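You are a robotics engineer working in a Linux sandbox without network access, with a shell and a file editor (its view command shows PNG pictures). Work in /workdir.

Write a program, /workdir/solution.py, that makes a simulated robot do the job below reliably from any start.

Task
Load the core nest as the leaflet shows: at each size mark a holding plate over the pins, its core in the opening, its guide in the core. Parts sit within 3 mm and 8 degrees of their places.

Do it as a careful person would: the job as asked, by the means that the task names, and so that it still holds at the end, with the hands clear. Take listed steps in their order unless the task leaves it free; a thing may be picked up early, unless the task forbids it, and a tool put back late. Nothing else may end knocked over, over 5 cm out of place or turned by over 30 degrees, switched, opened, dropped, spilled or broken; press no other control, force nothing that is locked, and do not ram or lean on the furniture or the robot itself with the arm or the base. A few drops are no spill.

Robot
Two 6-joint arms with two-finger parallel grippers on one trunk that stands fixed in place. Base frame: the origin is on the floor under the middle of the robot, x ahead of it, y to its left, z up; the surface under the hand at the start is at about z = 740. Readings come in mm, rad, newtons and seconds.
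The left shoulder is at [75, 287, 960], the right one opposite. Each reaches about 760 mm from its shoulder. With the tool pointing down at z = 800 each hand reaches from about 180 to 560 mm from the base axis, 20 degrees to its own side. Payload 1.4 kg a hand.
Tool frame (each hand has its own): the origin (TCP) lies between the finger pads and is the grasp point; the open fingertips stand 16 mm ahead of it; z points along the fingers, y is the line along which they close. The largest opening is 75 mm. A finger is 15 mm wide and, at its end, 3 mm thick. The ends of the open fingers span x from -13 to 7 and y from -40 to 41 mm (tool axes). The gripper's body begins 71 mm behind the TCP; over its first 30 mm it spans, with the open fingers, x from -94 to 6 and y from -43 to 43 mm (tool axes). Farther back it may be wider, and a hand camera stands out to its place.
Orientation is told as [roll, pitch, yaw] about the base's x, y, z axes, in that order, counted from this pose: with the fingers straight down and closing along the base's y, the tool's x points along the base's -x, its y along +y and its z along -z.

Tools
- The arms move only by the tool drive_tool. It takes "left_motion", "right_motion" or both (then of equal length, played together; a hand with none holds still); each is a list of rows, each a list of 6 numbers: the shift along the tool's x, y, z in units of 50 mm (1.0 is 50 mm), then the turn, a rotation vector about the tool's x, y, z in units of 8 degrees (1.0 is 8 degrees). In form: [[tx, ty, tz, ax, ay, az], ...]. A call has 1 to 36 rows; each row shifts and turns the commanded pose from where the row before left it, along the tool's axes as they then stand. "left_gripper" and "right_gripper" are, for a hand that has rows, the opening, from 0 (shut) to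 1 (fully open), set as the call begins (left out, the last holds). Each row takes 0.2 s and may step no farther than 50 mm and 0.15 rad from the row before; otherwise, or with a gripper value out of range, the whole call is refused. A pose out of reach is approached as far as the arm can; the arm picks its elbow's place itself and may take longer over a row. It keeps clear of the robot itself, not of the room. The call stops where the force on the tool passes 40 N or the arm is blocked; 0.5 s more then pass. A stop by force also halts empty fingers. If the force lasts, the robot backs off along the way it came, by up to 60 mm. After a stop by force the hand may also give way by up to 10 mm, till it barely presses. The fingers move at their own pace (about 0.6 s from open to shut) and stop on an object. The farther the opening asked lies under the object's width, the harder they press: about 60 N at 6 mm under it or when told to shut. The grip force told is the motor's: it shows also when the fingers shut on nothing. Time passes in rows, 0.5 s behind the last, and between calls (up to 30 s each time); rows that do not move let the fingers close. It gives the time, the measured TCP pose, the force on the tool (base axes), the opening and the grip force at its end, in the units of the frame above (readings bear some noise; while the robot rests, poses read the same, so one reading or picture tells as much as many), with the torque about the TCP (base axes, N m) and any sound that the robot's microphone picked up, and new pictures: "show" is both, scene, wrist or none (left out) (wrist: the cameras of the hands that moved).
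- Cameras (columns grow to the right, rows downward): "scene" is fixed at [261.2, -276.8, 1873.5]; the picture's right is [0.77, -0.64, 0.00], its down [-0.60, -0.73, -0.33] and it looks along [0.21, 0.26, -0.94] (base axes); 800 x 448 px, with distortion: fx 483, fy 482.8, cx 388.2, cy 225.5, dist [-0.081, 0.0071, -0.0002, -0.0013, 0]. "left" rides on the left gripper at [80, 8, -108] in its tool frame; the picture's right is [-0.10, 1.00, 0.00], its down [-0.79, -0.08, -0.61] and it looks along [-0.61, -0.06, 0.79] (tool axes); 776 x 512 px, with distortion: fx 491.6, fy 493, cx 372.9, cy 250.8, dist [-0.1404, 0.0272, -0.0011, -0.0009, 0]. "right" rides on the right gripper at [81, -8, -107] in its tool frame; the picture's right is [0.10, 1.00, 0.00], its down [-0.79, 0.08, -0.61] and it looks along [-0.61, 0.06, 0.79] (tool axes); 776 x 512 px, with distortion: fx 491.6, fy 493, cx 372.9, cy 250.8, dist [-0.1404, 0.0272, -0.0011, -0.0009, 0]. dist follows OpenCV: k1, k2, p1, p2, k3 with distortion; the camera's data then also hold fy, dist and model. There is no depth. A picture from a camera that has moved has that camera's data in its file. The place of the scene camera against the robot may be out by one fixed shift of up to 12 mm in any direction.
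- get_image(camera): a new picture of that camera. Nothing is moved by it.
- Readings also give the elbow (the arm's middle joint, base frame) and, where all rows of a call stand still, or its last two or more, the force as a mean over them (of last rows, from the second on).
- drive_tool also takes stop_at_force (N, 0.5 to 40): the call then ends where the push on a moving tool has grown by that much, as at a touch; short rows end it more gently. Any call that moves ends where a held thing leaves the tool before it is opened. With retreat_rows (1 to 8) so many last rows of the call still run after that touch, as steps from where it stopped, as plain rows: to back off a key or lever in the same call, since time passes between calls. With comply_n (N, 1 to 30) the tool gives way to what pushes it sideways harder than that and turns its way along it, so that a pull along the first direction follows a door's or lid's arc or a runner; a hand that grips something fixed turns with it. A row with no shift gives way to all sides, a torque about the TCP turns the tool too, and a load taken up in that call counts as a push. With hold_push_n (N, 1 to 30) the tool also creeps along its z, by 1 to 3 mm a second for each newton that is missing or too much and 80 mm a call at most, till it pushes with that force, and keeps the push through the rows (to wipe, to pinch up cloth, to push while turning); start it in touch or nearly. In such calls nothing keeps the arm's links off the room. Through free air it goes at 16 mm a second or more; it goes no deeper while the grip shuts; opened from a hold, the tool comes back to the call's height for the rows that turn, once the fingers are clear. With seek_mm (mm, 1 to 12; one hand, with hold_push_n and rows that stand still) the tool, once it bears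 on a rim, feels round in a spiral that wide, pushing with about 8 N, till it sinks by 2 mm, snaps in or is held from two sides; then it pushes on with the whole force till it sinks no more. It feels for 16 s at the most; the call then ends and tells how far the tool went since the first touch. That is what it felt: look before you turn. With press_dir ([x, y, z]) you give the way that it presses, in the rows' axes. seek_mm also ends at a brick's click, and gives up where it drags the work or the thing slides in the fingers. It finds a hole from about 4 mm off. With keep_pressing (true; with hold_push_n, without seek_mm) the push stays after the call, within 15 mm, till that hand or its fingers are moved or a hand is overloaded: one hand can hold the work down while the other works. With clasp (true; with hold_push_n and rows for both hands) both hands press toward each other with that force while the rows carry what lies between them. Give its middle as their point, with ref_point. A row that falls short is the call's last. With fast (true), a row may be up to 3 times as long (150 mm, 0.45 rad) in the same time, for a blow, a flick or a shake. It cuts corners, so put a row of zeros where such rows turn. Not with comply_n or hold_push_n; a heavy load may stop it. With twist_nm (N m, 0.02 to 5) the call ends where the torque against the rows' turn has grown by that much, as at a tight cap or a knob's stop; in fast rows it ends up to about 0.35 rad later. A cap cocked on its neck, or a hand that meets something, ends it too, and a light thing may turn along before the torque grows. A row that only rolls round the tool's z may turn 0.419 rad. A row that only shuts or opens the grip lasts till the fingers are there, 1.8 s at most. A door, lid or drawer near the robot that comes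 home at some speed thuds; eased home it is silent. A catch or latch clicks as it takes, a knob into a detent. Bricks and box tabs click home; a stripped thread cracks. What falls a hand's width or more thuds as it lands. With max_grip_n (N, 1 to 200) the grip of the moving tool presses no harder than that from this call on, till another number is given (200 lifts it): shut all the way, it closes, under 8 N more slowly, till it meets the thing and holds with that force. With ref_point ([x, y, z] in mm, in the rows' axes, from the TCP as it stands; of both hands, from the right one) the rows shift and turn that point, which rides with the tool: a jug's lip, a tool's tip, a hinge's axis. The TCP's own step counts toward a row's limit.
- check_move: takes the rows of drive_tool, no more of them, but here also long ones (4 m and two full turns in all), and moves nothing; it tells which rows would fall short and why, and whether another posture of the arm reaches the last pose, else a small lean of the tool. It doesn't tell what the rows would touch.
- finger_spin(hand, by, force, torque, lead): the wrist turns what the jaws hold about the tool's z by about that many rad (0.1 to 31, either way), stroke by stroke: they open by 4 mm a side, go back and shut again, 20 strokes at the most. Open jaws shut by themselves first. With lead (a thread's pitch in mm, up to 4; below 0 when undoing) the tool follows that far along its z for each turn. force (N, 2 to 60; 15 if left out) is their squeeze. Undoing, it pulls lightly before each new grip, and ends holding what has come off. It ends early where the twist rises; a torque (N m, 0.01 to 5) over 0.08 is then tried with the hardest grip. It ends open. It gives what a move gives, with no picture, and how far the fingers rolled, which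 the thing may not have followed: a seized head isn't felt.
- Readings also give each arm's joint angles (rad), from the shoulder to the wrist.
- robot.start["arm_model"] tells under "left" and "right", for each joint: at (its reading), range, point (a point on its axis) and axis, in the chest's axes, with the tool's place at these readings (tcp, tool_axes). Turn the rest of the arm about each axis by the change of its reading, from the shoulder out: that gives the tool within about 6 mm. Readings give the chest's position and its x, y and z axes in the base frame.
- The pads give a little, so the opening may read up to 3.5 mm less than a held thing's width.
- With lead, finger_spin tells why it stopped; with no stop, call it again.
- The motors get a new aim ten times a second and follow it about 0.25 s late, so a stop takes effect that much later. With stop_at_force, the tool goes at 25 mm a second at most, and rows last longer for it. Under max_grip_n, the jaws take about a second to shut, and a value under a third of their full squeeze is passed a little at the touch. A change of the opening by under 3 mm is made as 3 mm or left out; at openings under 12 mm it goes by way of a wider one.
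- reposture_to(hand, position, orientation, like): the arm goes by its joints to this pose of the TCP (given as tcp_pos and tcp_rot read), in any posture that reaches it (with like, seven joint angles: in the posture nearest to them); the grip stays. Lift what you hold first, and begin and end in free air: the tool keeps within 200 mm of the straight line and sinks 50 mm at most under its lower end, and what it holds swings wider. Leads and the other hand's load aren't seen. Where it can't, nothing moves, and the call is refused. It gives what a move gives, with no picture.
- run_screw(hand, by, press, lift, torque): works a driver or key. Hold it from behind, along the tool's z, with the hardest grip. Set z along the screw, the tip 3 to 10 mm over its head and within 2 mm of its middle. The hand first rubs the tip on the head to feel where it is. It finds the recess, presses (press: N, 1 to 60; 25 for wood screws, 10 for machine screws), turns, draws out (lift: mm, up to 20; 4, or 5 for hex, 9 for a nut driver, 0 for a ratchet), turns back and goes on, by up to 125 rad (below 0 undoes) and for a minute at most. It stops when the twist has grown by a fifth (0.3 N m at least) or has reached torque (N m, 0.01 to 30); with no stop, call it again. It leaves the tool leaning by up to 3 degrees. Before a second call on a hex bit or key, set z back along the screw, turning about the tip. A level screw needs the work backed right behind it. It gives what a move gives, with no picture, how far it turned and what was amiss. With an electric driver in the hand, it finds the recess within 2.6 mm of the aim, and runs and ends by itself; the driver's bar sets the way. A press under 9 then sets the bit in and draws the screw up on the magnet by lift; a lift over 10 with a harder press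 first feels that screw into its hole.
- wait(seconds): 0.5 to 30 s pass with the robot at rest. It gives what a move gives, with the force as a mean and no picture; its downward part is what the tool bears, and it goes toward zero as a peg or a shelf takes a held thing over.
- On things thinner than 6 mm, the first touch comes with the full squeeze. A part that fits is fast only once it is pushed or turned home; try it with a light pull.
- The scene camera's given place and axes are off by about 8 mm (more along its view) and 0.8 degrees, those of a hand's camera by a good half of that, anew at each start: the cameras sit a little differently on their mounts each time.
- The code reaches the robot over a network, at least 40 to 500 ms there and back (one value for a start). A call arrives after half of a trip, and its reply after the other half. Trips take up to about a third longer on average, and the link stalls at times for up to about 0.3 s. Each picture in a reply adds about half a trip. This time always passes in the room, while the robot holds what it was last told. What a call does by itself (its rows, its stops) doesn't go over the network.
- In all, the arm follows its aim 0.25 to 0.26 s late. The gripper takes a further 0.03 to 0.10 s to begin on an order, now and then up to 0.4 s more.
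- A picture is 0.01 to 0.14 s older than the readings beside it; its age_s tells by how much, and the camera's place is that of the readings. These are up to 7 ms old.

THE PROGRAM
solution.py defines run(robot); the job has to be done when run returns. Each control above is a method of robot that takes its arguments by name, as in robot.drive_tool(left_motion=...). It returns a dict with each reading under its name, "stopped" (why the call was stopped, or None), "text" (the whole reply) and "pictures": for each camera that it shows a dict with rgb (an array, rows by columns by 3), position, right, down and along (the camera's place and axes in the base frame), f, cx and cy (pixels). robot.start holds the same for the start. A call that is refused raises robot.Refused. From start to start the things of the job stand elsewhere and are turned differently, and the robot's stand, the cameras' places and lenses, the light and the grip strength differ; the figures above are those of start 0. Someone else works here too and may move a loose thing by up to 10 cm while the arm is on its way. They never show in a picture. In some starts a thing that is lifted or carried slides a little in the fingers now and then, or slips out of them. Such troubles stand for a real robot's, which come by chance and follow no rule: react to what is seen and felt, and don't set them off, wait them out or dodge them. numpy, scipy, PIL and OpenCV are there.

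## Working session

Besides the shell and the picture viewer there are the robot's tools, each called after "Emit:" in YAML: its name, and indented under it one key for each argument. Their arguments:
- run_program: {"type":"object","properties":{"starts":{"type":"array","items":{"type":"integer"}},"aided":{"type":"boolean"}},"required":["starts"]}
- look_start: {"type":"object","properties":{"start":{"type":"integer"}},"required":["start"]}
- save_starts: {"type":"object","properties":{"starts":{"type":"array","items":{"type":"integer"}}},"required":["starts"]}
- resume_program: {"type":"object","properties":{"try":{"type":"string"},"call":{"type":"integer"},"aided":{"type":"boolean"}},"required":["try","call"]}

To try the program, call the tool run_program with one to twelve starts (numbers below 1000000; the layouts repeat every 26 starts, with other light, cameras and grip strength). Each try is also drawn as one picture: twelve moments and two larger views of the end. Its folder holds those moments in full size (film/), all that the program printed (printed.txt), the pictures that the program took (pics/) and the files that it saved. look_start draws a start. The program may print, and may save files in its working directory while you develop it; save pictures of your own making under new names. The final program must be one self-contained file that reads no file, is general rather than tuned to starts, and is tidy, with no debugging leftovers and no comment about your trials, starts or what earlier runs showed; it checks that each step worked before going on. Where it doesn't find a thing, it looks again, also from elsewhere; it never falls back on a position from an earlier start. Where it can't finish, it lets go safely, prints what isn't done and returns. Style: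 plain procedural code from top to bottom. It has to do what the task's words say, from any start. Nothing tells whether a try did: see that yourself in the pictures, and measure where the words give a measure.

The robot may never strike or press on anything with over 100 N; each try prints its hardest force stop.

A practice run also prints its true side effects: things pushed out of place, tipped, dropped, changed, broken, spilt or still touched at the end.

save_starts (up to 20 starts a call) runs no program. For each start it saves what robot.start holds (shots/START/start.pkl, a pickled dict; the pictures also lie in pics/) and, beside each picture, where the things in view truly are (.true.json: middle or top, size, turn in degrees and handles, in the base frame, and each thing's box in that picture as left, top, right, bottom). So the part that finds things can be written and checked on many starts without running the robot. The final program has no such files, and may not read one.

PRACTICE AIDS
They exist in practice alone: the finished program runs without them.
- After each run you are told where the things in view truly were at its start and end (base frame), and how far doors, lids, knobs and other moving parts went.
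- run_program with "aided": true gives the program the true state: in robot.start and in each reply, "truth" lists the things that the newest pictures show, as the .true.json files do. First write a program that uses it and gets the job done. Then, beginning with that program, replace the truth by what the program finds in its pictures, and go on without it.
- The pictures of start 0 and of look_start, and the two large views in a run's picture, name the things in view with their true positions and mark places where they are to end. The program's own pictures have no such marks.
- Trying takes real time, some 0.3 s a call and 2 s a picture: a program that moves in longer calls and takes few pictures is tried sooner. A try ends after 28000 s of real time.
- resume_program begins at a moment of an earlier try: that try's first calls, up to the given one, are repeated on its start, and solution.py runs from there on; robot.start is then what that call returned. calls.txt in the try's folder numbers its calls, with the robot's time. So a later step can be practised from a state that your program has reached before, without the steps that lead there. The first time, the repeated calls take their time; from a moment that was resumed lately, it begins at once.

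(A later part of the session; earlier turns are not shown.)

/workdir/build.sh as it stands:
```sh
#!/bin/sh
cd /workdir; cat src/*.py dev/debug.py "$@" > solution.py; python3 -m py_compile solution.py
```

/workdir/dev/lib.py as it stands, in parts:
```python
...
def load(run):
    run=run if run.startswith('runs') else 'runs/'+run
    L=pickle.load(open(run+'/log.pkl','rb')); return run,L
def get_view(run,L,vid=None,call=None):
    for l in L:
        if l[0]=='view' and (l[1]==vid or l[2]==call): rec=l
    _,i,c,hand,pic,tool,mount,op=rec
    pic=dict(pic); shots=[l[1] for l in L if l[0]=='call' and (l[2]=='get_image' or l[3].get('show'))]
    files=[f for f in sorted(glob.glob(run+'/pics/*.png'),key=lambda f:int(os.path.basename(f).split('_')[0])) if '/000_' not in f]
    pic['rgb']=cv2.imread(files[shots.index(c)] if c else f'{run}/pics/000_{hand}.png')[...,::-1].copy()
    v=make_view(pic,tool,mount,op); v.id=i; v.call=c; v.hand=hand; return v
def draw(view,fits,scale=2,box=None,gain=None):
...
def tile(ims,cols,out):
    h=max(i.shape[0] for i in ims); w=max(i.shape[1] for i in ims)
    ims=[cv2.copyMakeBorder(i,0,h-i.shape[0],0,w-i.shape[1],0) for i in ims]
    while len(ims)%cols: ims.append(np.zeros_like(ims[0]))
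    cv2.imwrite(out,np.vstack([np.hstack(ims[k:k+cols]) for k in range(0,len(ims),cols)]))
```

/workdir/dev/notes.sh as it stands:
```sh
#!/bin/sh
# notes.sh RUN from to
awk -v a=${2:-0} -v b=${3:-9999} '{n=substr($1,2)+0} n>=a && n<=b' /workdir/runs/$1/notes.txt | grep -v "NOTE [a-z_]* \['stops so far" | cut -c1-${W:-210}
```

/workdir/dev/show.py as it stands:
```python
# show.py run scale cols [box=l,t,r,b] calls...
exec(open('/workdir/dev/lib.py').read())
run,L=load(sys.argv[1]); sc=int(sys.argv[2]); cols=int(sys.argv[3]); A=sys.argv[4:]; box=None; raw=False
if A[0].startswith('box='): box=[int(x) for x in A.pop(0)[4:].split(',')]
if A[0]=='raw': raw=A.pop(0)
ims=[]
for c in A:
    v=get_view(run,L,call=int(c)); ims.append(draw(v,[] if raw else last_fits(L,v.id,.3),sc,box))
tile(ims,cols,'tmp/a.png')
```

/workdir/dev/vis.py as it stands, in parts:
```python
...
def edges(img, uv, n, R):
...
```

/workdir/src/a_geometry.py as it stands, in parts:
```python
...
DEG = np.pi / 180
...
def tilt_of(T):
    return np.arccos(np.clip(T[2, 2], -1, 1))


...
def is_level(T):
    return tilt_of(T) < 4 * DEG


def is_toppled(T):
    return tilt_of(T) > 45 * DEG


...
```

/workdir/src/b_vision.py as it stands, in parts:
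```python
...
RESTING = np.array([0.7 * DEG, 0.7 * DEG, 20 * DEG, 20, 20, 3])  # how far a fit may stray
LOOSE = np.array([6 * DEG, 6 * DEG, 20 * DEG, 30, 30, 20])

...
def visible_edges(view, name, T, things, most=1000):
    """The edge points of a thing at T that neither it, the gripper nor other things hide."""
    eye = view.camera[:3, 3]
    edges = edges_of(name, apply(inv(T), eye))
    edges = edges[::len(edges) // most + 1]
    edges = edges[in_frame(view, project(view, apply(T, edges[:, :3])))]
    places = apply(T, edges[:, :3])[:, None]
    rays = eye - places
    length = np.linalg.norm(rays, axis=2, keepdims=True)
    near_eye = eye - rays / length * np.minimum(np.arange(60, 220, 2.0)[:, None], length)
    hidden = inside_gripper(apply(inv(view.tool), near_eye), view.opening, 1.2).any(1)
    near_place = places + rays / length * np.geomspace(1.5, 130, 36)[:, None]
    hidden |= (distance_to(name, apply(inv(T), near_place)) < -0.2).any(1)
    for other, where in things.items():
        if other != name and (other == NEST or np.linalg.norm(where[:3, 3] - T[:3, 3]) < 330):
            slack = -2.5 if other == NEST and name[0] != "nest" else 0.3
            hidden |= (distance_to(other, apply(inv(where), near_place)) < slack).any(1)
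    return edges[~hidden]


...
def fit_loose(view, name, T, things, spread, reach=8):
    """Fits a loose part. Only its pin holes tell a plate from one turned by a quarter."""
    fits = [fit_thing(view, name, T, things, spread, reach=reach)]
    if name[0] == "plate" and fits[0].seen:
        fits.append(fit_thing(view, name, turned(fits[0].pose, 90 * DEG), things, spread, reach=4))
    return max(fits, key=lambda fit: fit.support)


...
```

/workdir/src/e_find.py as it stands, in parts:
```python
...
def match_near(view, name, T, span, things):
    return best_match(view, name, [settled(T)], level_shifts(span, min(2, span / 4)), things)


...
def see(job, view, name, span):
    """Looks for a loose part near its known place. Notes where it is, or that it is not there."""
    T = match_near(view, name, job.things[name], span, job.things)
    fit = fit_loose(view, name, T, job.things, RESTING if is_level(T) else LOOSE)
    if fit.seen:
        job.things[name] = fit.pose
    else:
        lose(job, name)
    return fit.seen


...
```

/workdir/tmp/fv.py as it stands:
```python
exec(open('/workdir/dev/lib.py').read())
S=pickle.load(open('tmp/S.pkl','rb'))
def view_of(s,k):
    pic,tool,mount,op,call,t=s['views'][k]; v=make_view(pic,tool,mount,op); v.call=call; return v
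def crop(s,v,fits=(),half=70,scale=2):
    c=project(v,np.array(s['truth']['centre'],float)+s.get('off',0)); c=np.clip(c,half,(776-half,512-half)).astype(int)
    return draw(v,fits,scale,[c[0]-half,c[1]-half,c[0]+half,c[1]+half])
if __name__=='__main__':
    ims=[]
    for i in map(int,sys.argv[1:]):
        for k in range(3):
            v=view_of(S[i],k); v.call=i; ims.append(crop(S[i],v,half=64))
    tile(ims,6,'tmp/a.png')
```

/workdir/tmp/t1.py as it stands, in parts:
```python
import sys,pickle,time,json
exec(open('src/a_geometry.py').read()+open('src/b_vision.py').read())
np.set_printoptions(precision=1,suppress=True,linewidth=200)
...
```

View /workdir/tmp/a.png

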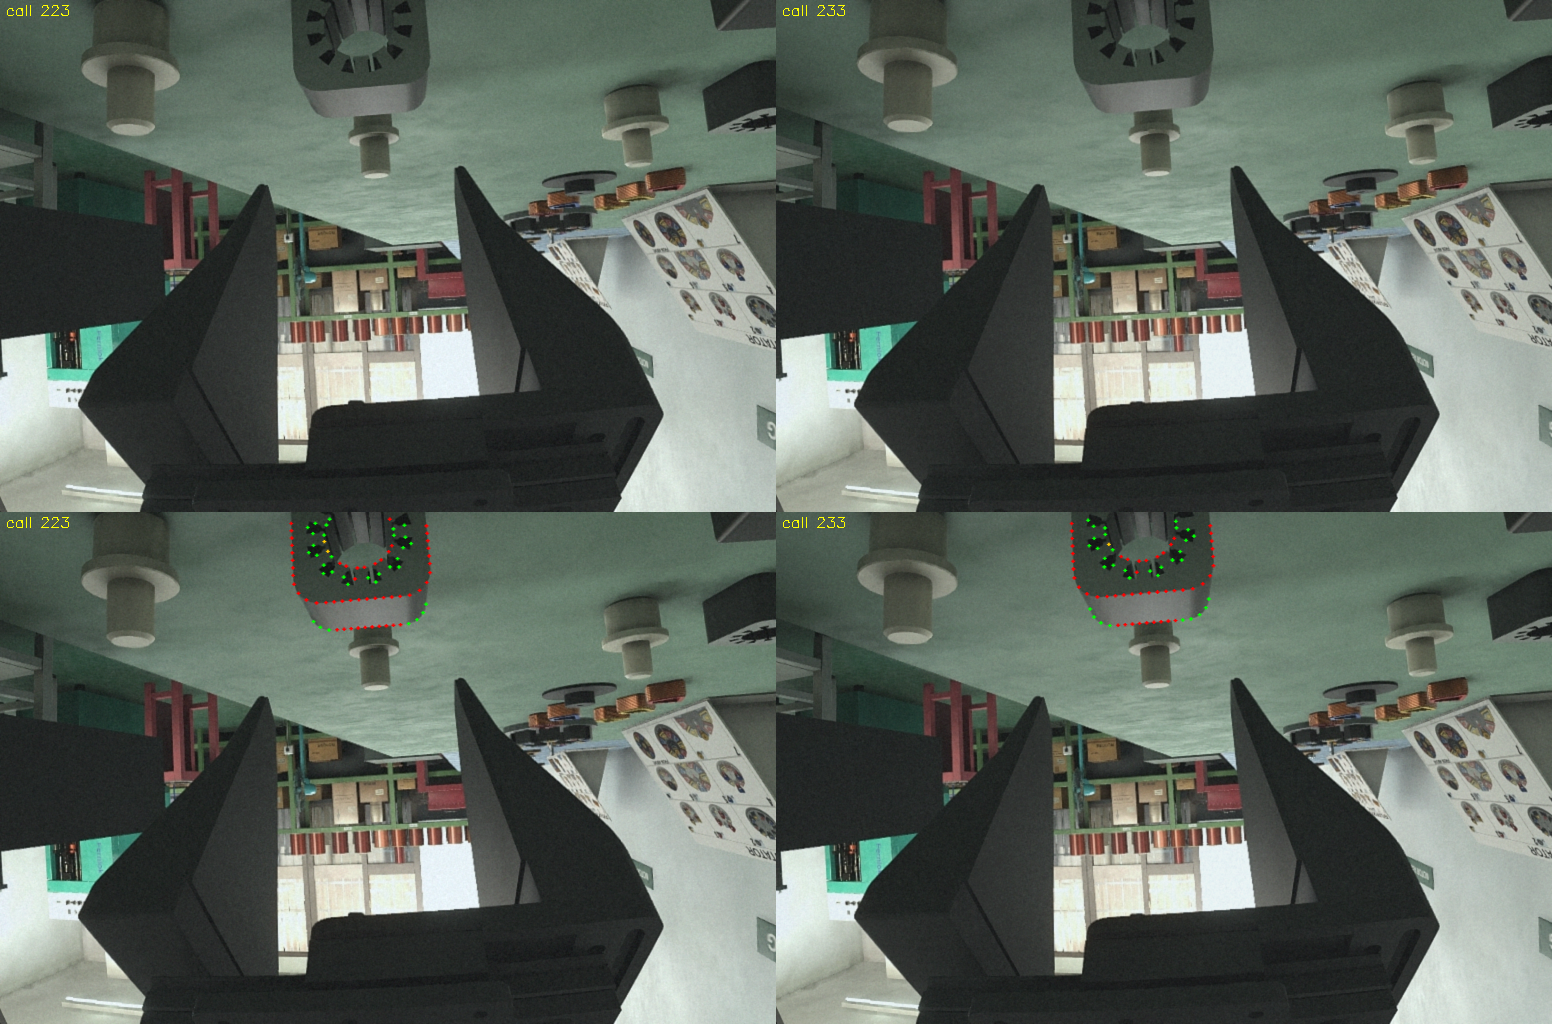

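```bash
cd /workdir; python3 - <<'E'
def sub(f,a,b):
    s=open(f).read(); assert s.count(a)==1,(f,a,s.count(a)); open(f,'w').write(s.replace(a,b))
sub('src/b_vision.py','''    edges = edges[::len(edges) // most + 1]
''','''    edges = edges[::len(edges) // most + 1]
    if is_toppled(T):  # its faces are lit otherwise, so either side of an edge may be the darker
        edges[:, 6:9] = 0
''')
E
cat > tmp/os.py <<'E'
exec(open('/workdir/dev/lib.py').read())
ims=[]
for r,cs in ((32,(223,233)),(41,(428,)),(46,(251,)),(47,(203,213)),(48,(184,346)),(39,(229,327))):
    run,L=load('021_start%d'%r)
    for c in cs:
        v=get_view(run,L,call=c); F=[l for l in L if l[0]=='fit' and l[1]==v.id]; l=F[0]; name=l[2]; things=l[4]
        T=match_near(v,name,things[name],14,things); fit=fit_loose(v,name,T,things,LOOSE)
        print(r,c,name,'old %.2f/%d'%l[-2:],'new %.2f/%d'%(fit.quality,fit.count),(fit.pose-things[name])[:3,3],tilt_of(fit.pose)/DEG)
        ims.append(draw(v,[(name,fit.pose,things,1)],1,(130,0,650,330)))
tile(ims,3,'tmp/a.png')
E
python3 tmp/os.py
```

```text
32 223 ('core', 0) old 0.38/89 new 0.91/89 [ 2.  -0.3  4.5] 90.98102041950733
32 233 ('core', 0) old 0.40/82 new 0.90/82 [ 2.5 -0.4  4.3] 90.93905354159612
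41 428 ('core', 2) old 0.42/78 new 0.85/78 [ 0.3  3.  -0.3] 91.16432479597881
46 251 ('core', 2) old 0.39/72 new 0.82/71 [ 0.8 -0.2  1.6] 90.54773405789129
47 203 ('core', 0) old 0.54/115 new 0.82/116 [-1.1 -3.6  4.3] 89.7778940121054
47 213 ('core', 0) old 0.50/133 new 0.82/133 [-0.4 -0.   0.1] 89.90298472103652
48 184 ('core', 0) old 0.56/133 new 0.75/133 [0.  0.2 0.1] 89.83704384542278
48 346 ('core', 2) old 0.27/88 new 0.80/88 [ 0.5 -0.   2.6] 90.70521417844162
39 229 ('core', 0) old 0.59/133 new 0.85/133 [-0.1 -0.4  0. ] 90.01842507025047
39 327 ('core', 1) old 0.12/128 new 0.12/116 [-6.3 -3.8 -1.2] 2.9969837177618244
```

View /workdir/tmp/a.png

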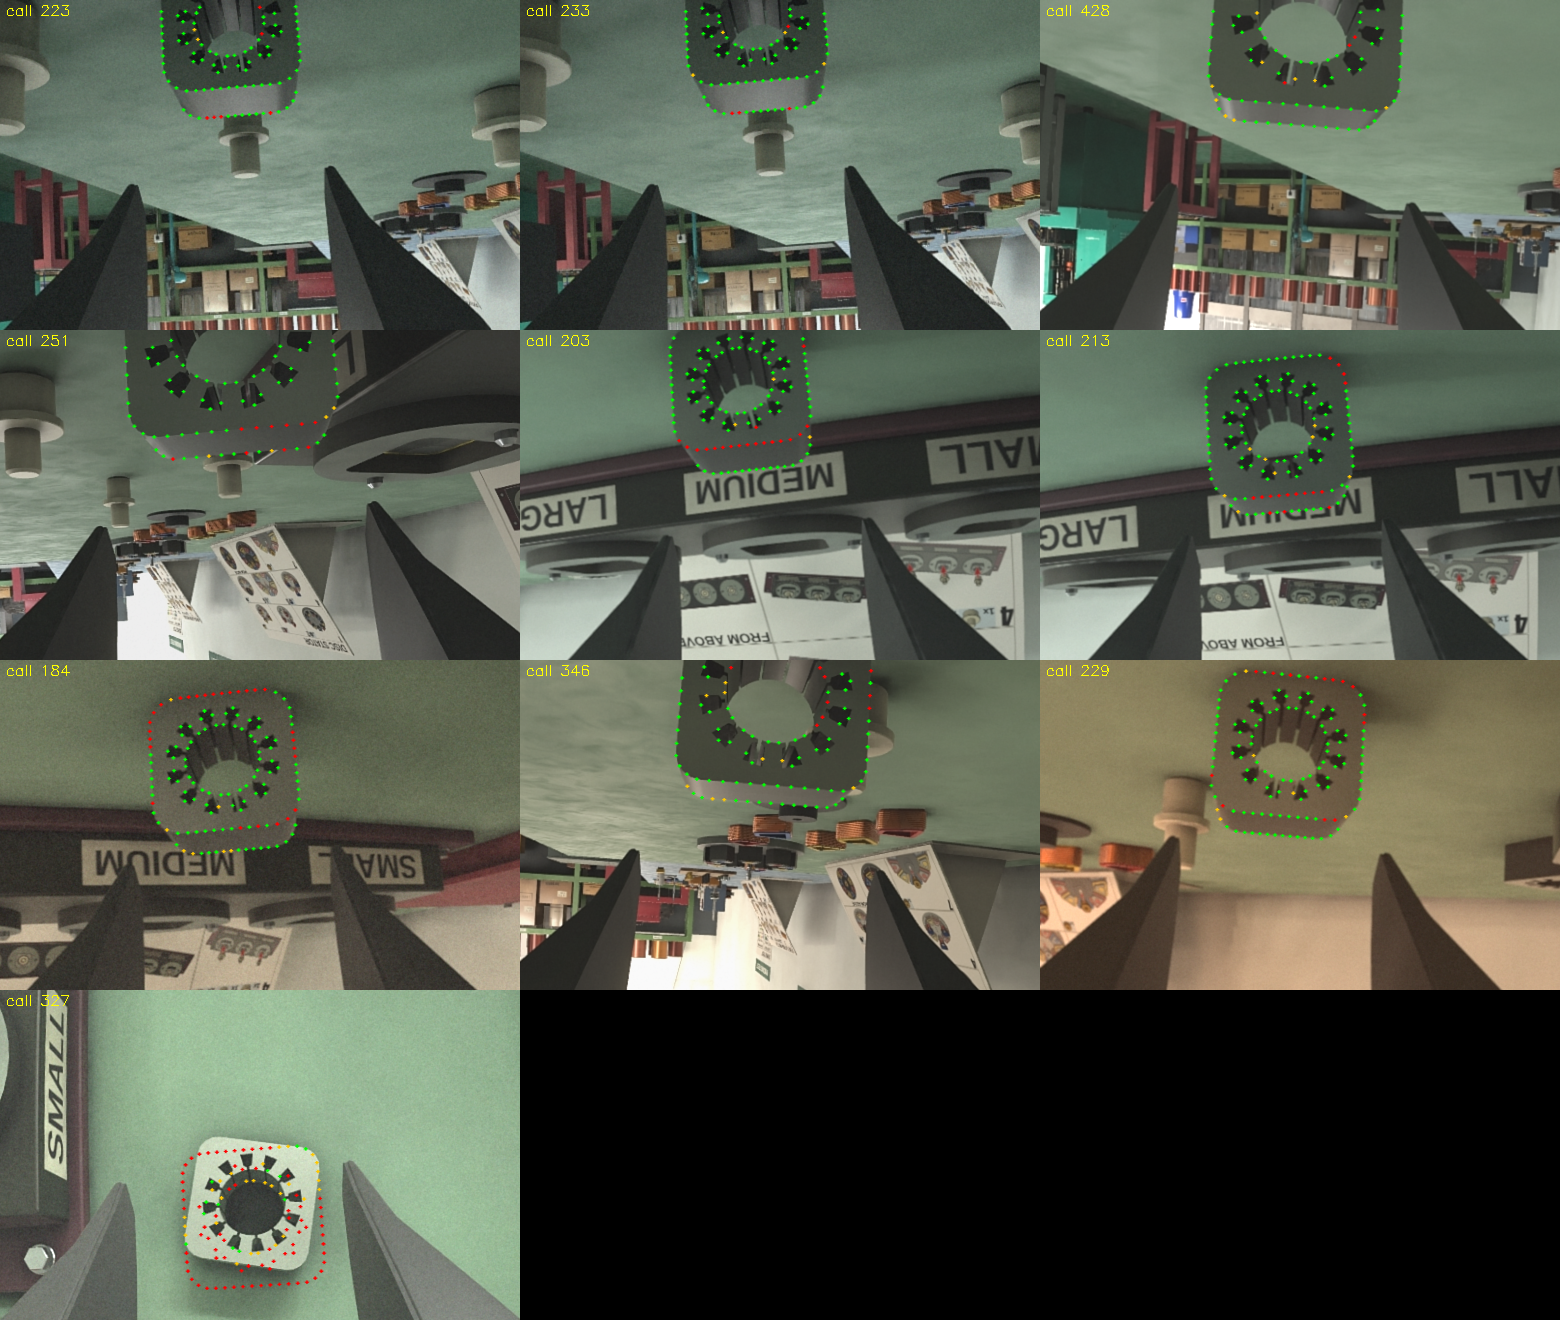

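```bash
cd /workdir; cat tmp/ff.py; ls -la tmp/S.pkl tmp/ff* ; W=200 dev/notes.sh 021_start48 245 290
```

```text
exec(open('/workdir/tmp/fv.py').read().split("if __name__")[0])
SH={11:-100,15:-100,2:-50,6:-50,7:-50,19:-50,13:50,18:50,10:100,23:100,12:200}
def prep(s):
    i=int(s['run'].split('start')[1])%26; N=s['things'][NEST]
    s['W']=N@inv(flat((502.5+50*(i in(18,19)),-25+SH.get(i,0),782),-90*DEG))
    s['c']=apply(s['W'],np.array(s['truth']['centre'],float)); s['off']=s['c']-s['truth']['centre']
for s in S: prep(s)
last=[None]; _fl=fit_loose; ALL=[]
def fit_loose(*a,**k):
    f=_fl(*a,**k); ALL.append(f); return f
if __name__=='__main__':
  R={}
  for i in map(int,sys.argv[2:]):
    s=S[i]; name=s['name']; out=[]
    for k in range(3):
        v=view_of(s,k); job=SimpleNamespace(things=dict(s['things']),seated=set(),last_places={name:s['place']}); t=time.time(); ALL.clear()
        how='S' if spot_standing(job,v,name) else 'F' if spot_fallen(job,v,name,s['place']) else '-'
        err=lambda T: np.linalg.norm(apply(T,np.array([0,0,HEIGHT[name[0]]/2]))-s['c'])
        if how!='-':
            T=job.things[name]; f=[f for f in ALL if f.pose is T][0]; out.append('%s%s e%.0f t%.0f q%.2f/%d'%(how,'!!' if err(T)>12 else '',err(T),tilt_of(T)/DEG,f.quality,f.count)); R[i,k]=T
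        else:
            near=[f for f in ALL if err(f.pose)<12]; f=max(near,key=lambda f:f.support) if near else None
            out.append('- (%s)'%('%.2f/%d t%.0f'%(f.quality,f.count,tilt_of(f.pose)/DEG) if f else 'none'))
            if f: R[i,k]=f.pose
    print(i,name,'tilt',s['truth']['tilt'],'away %.0f'%np.abs(s['c']-s['place'])[:2].max(),' | '.join(out),'%.0fs'%(time.time()-t),flush=True)
  pickle.dump(R,open('tmp/R%s.pkl'%sys.argv[1],'wb'))
-rw-r--r-- 1 agent agent 268441654 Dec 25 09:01 tmp/S.pkl
-rw-r--r-- 1 agent agent      1640 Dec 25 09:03 tmp/ff.py
[248 657s] not at seat ('core', 1) [0. 0. 0.] tilt 0.0 q 0.00/0 q 0.00/0
[248 657s]   candidate ('core', 1) [ 298.8 -416.1  766.4] yaw 45.4 tilt 91.1 q 0.76/152
[250 670s] spotted ('core', 1) [ 299.4 -415.1  765.7] yaw 45.0 tilt 91.0 q 0.86/154
[250 670s] PLAN ('core', 1) None 1.7s
[250 670s] PLAN ('core', 1) ('right', 48, False, array([317.6,  60.7])) 1.7s
[252 679s]   seen [ 296.4 -415.8  767.4] yaw 47.9 tilt 94.2 q 0.73/95
[254 681s]   seen [ 296.4 -417.8  769.1] yaw 41.7 tilt 98.6 q 0.69/105
[263 697s] HELD NOT SEEN q 0.46/46
[263 697s]   picked 50.1 [15.4  0.   3.2] [ 0.6 -1.4 -1.6] q 0.46/46
[265 704s] ! mishap right ('core', 1) 50.1 None [ 205.5 -398.2  866.1]
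[267 712s] NOTE drive_tool ['stopped in row 25 (right hand): the force on the tool passed its limit at 47 N (the readings are from after the stop); the commanded pose is now the measured one']
[267 712s] ! mishap right ('core', 1) 49.8 stopped in row 25 (right hand): the force on the tool passed its limit at 47 N (the readings are from after the stop); the commanded pose is now the measured
[270 721s] HELD SHIFTED [-2.1  0.1 -3.8] [-0.6 -8.1 -1.4] q 0.92/130
[276 731s] PLAN ('core', 1) ('left', 0, False, array([317.6,  60.7])) 1.2s
```

```bash
cd /workdir; export OMP_NUM_THREADS=1; python3 -c "
import pickle; S=pickle.load(open('tmp/S.pkl','rb')); print(len(S)); print([(i,s['name'],s['truth']['tilt']) for i,s in enumerate(S)])"; python3 dev/show.py 021_start48 1 2 252 254 263 270
```

```text
75
[(0, ('plate', 1), 0), (1, ('core', 1), 167), (2, ('guide', 0), 79), (3, ('guide', 1), 0), (4, ('guide', 2), 0), (5, ('plate', 1), 0), (6, ('core', 0), 90), (7, ('core', 1), 90), (8, ('guide', 0), 0), (9, ('guide', 1), 79), (10, ('guide', 2), 79), (11, ('plate', 2), 0), (12, ('core', 0), 90), (13, ('plate', 2), 14), (14, ('core', 0), 0), (15, ('plate', 0), 0), (16, ('core', 0), 25), (17, ('core', 1), 180), (18, ('core', 2), 157), (19, ('guide', 0), 77), (20, ('guide', 1), 50), (21, ('guide', 2), 79), (22, ('plate', 0), 0), (23, ('plate', 2), 0), (24, ('core', 0), 0), (25, ('core', 2), 11), (26, ('guide', 0), 79), (27, ('guide', 1), 79), (28, ('guide', 2), 79), (29, ('plate', 2), 0), (30, ('core', 0), 17), (31, ('core', 2), 10), (32, ('guide', 0), 0), (33, ('guide', 1), 0), (34, ('guide', 2), 134), (35, ('plate', 2), 27), (36, ('core', 1), 163), (37, ('core', 2), 180), (38, ('guide', 0), 79), (39, ('guide', 1), 114), (40, ('guide', 2), 79), (41, ('plate', 0), 25), (42, ('plate',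 1), 6), (43, ('core', 0), 9), (44, ('core', 1), 180), (45, ('core', 2), 0), (46, ('guide', 0), 80), (47, ('guide', 1), 79), (48, ('guide', 2), 120), (49, ('plate', 0), 9), (50, ('plate', 1), 17), (51, ('plate', 2), 0), (52, ('core', 0), 9), (53, ('core', 1), 0), (54, ('core', 2), 14), (55, ('guide', 0), 0), (56, ('guide', 1), 79), (57, ('guide', 2), 39), (58, ('plate', 0), 14), (59, ('plate', 2), 7), (60, ('core', 0), 90), (61, ('core', 1), 0), (62, ('core', 2), 0), (63, ('guide', 0), 79), (64, ('guide', 1), 79), (65, ('guide', 2), 79), (66, ('plate', 0), 15), (67, ('plate', 1), 9), (68, ('plate', 2), 22), (69, ('core', 0), 0), (70, ('core', 1), 90), (71, ('core', 2), 180), (72, ('guide', 0), 79), (73, ('guide', 1), 79), (74, ('guide', 2), 79)]
```

View /workdir/tmp/a.png

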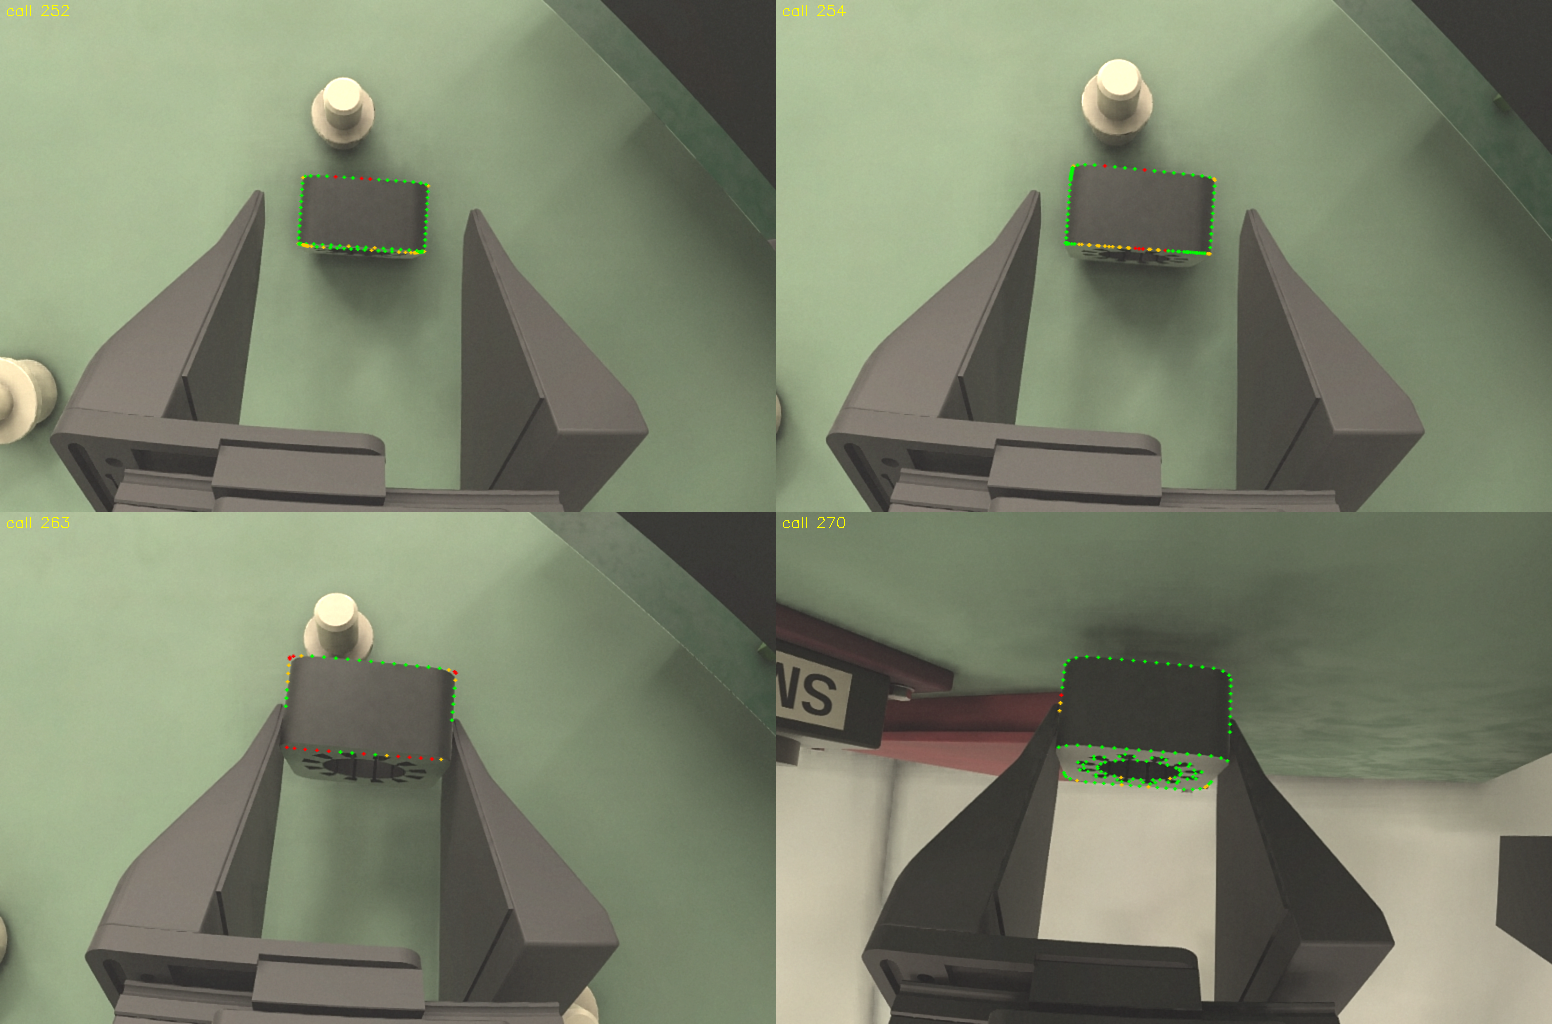

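```bash
cd /workdir; python3 - <<'E'
def sub(f,a,b):
    s=open(f).read(); assert s.count(a)==1,(f,a,s.count(a)); open(f,'w').write(s.replace(a,b))
sub('src/b_vision.py','''LOOSE = np''','''SLANTED = np.array([1.5 * DEG, 1.5 * DEG, 1.5 * DEG, 8, 8, 8])
LOOSE = np''')
sub('src/e_find.py','RESTING if is_level(T) else LOOSE','RESTING if is_level(T) else SLANTED')
E
export OMP_NUM_THREADS=1
(timeout 570 python3 tmp/ff.py a 2 6 7 9 10 12 19 20 21 26 27 28 34 38 1 16 18 > tmp/fa.txt 2>&1 & timeout 570 python3 tmp/ff.py b 39 40 46 47 48 56 57 60 63 64 65 70 72 73 74 30 36 > tmp/fb.txt 2>&1; wait); cat tmp/fa.txt tmp/fb.txt
```

```text
2 ('guide', 0) tilt 79 away 42 F e7 t82 q1.00/45 | F e4 t80 q1.00/102 | - (0.68/99 t84) 8s
6 ('core', 0) tilt 90 away 169 F e2 t90 q0.74/165 | - (none) | - (none) 9s
7 ('core', 1) tilt 90 away 25 F e4 t90 q0.91/158 | F e3 t90 q0.81/151 | F e4 t90 q0.84/79 9s
9 ('guide', 1) tilt 79 away 170 - (none) | - (none) | - (none) 7s
10 ('guide', 2) tilt 79 away 282 - (none) | - (none) | - (0.30/92 t0) 7s
12 ('core', 0) tilt 90 away 101 F!! e172 t84 q0.72/105 | - (none) | F e5 t90 q0.81/165 9s
19 ('guide', 0) tilt 77 away 20 F e3 t76 q0.94/63 | - (0.89/38 t77) | - (none) 8s
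20 ('guide', 1) tilt 50 away 40 F e4 t51 q0.99/86 | - (0.79/52 t52) | F e4 t50 q0.94/125 7s
21 ('guide', 2) tilt 79 away 192 - (none) | - (none) | - (none) 6s
26 ('guide', 0) tilt 79 away 13 - (0.90/39 t79) | - (none) | - (0.46/35 t52) 7s
27 ('guide', 1) tilt 79 away 59 F e4 t80 q0.84/63 | F e2 t80 q0.86/103 | F e4 t80 q0.90/70 8s
28 ('guide', 2) tilt 79 away 54 F e4 t79 q0.92/112 | - (none) | F e4 t79 q0.82/126 7s
34 ('guide', 2) tilt 134 away 34 - (0.62/66 t35) | - (0.61/62 t133) | - (0.47/85 t128) 8s
38 ('guide', 0) tilt 79 away 43 F e7 t81 q0.67/129 | - (none) | F e8 t78 q0.77/123 8s
1 ('core', 1) tilt 167 away 43 F e3 t14 q0.88/144 | F e3 t14 q0.91/134 | F e5 t13 q0.79/112 10s
16 ('core', 0) tilt 25 away 2 F e4 t26 q0.78/100 | F e4 t25 q0.83/116 | F e4 t26 q0.78/91 9s
18 ('core', 2) tilt 157 away 90 - (0.87/38 t24) | F e3 t24 q0.91/130 | F e4 t24 q0.85/127 10s
39 ('guide', 1) tilt 114 away 294 - (none) | F!! e866 t122 q0.71/128 | - (none) 8s
40 ('guide', 2) tilt 79 away 121 - (none) | F e4 t80 q0.90/96 | - (none) 7s
46 ('guide', 0) tilt 80 away 120 - (none) | - (none) | - (0.68/81 t81) 8s
47 ('guide', 1) tilt 79 away 20 - (none) | F e4 t80 q0.98/49 | - (none) 7s
48 ('guide', 2) tilt 120 away 248 - (none) | - (none) | - (none) 7s
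56 ('guide', 1) tilt 79 away 38 F e2 t78 q0.92/128 | F e3 t79 q0.92/93 | F e3 t81 q0.92/103 7s
57 ('guide', 2) tilt 39 away 15 - (none) | - (0.67/64 t37) | - (0.70/27 t38) 7s
60 ('core', 0) tilt 90 away 29 F e2 t90 q0.77/164 | F e3 t88 q0.75/105 | F e1 t91 q0.75/165 11s
63 ('guide', 0) tilt 79 away 72 F e3 t81 q0.96/70 | F e6 t78 q0.92/49 | F e2 t79 q0.71/128 7s
64 ('guide', 1) tilt 79 away 165 - (none) | - (none) | - (0.79/56 t80) 8s
65 ('guide', 2) tilt 79 away 50 F e2 t80 q0.72/110 | F e5 t81 q0.78/96 | F e4 t80 q0.79/92 7s
70 ('core', 1) tilt 90 away 104 - (none) | - (0.97/40 t94) | F e1 t91 q0.67/165 9s
72 ('guide', 0) tilt 79 away 221 - (none) | S!! e540 t1 q0.62/72 | - (none) 8s
73 ('guide', 1) tilt 79 away 28 F e4 t79 q0.86/104 | F e1 t81 q0.79/78 | F e5 t78 q0.91/123 8s
74 ('guide', 2) tilt 79 away 166 - (none) | S!! e518 t0 q0.59/51 | - (0.27/86 t0) 8s
30 ('core', 0) tilt 17 away 7 F e4 t17 q0.94/122 | F e3 t17 q0.96/145 | F e4 t17 q0.89/133 11s
36 ('core', 1) tilt 163 away 105 F e3 t16 q0.92/118 | F e3 t16 q0.86/165 | F e4 t16 q1.00/104 10s
```

```bash
cd /workdir; ./build.sh; cp solution.py old/sol_023.py
```

```text
(no output)
```

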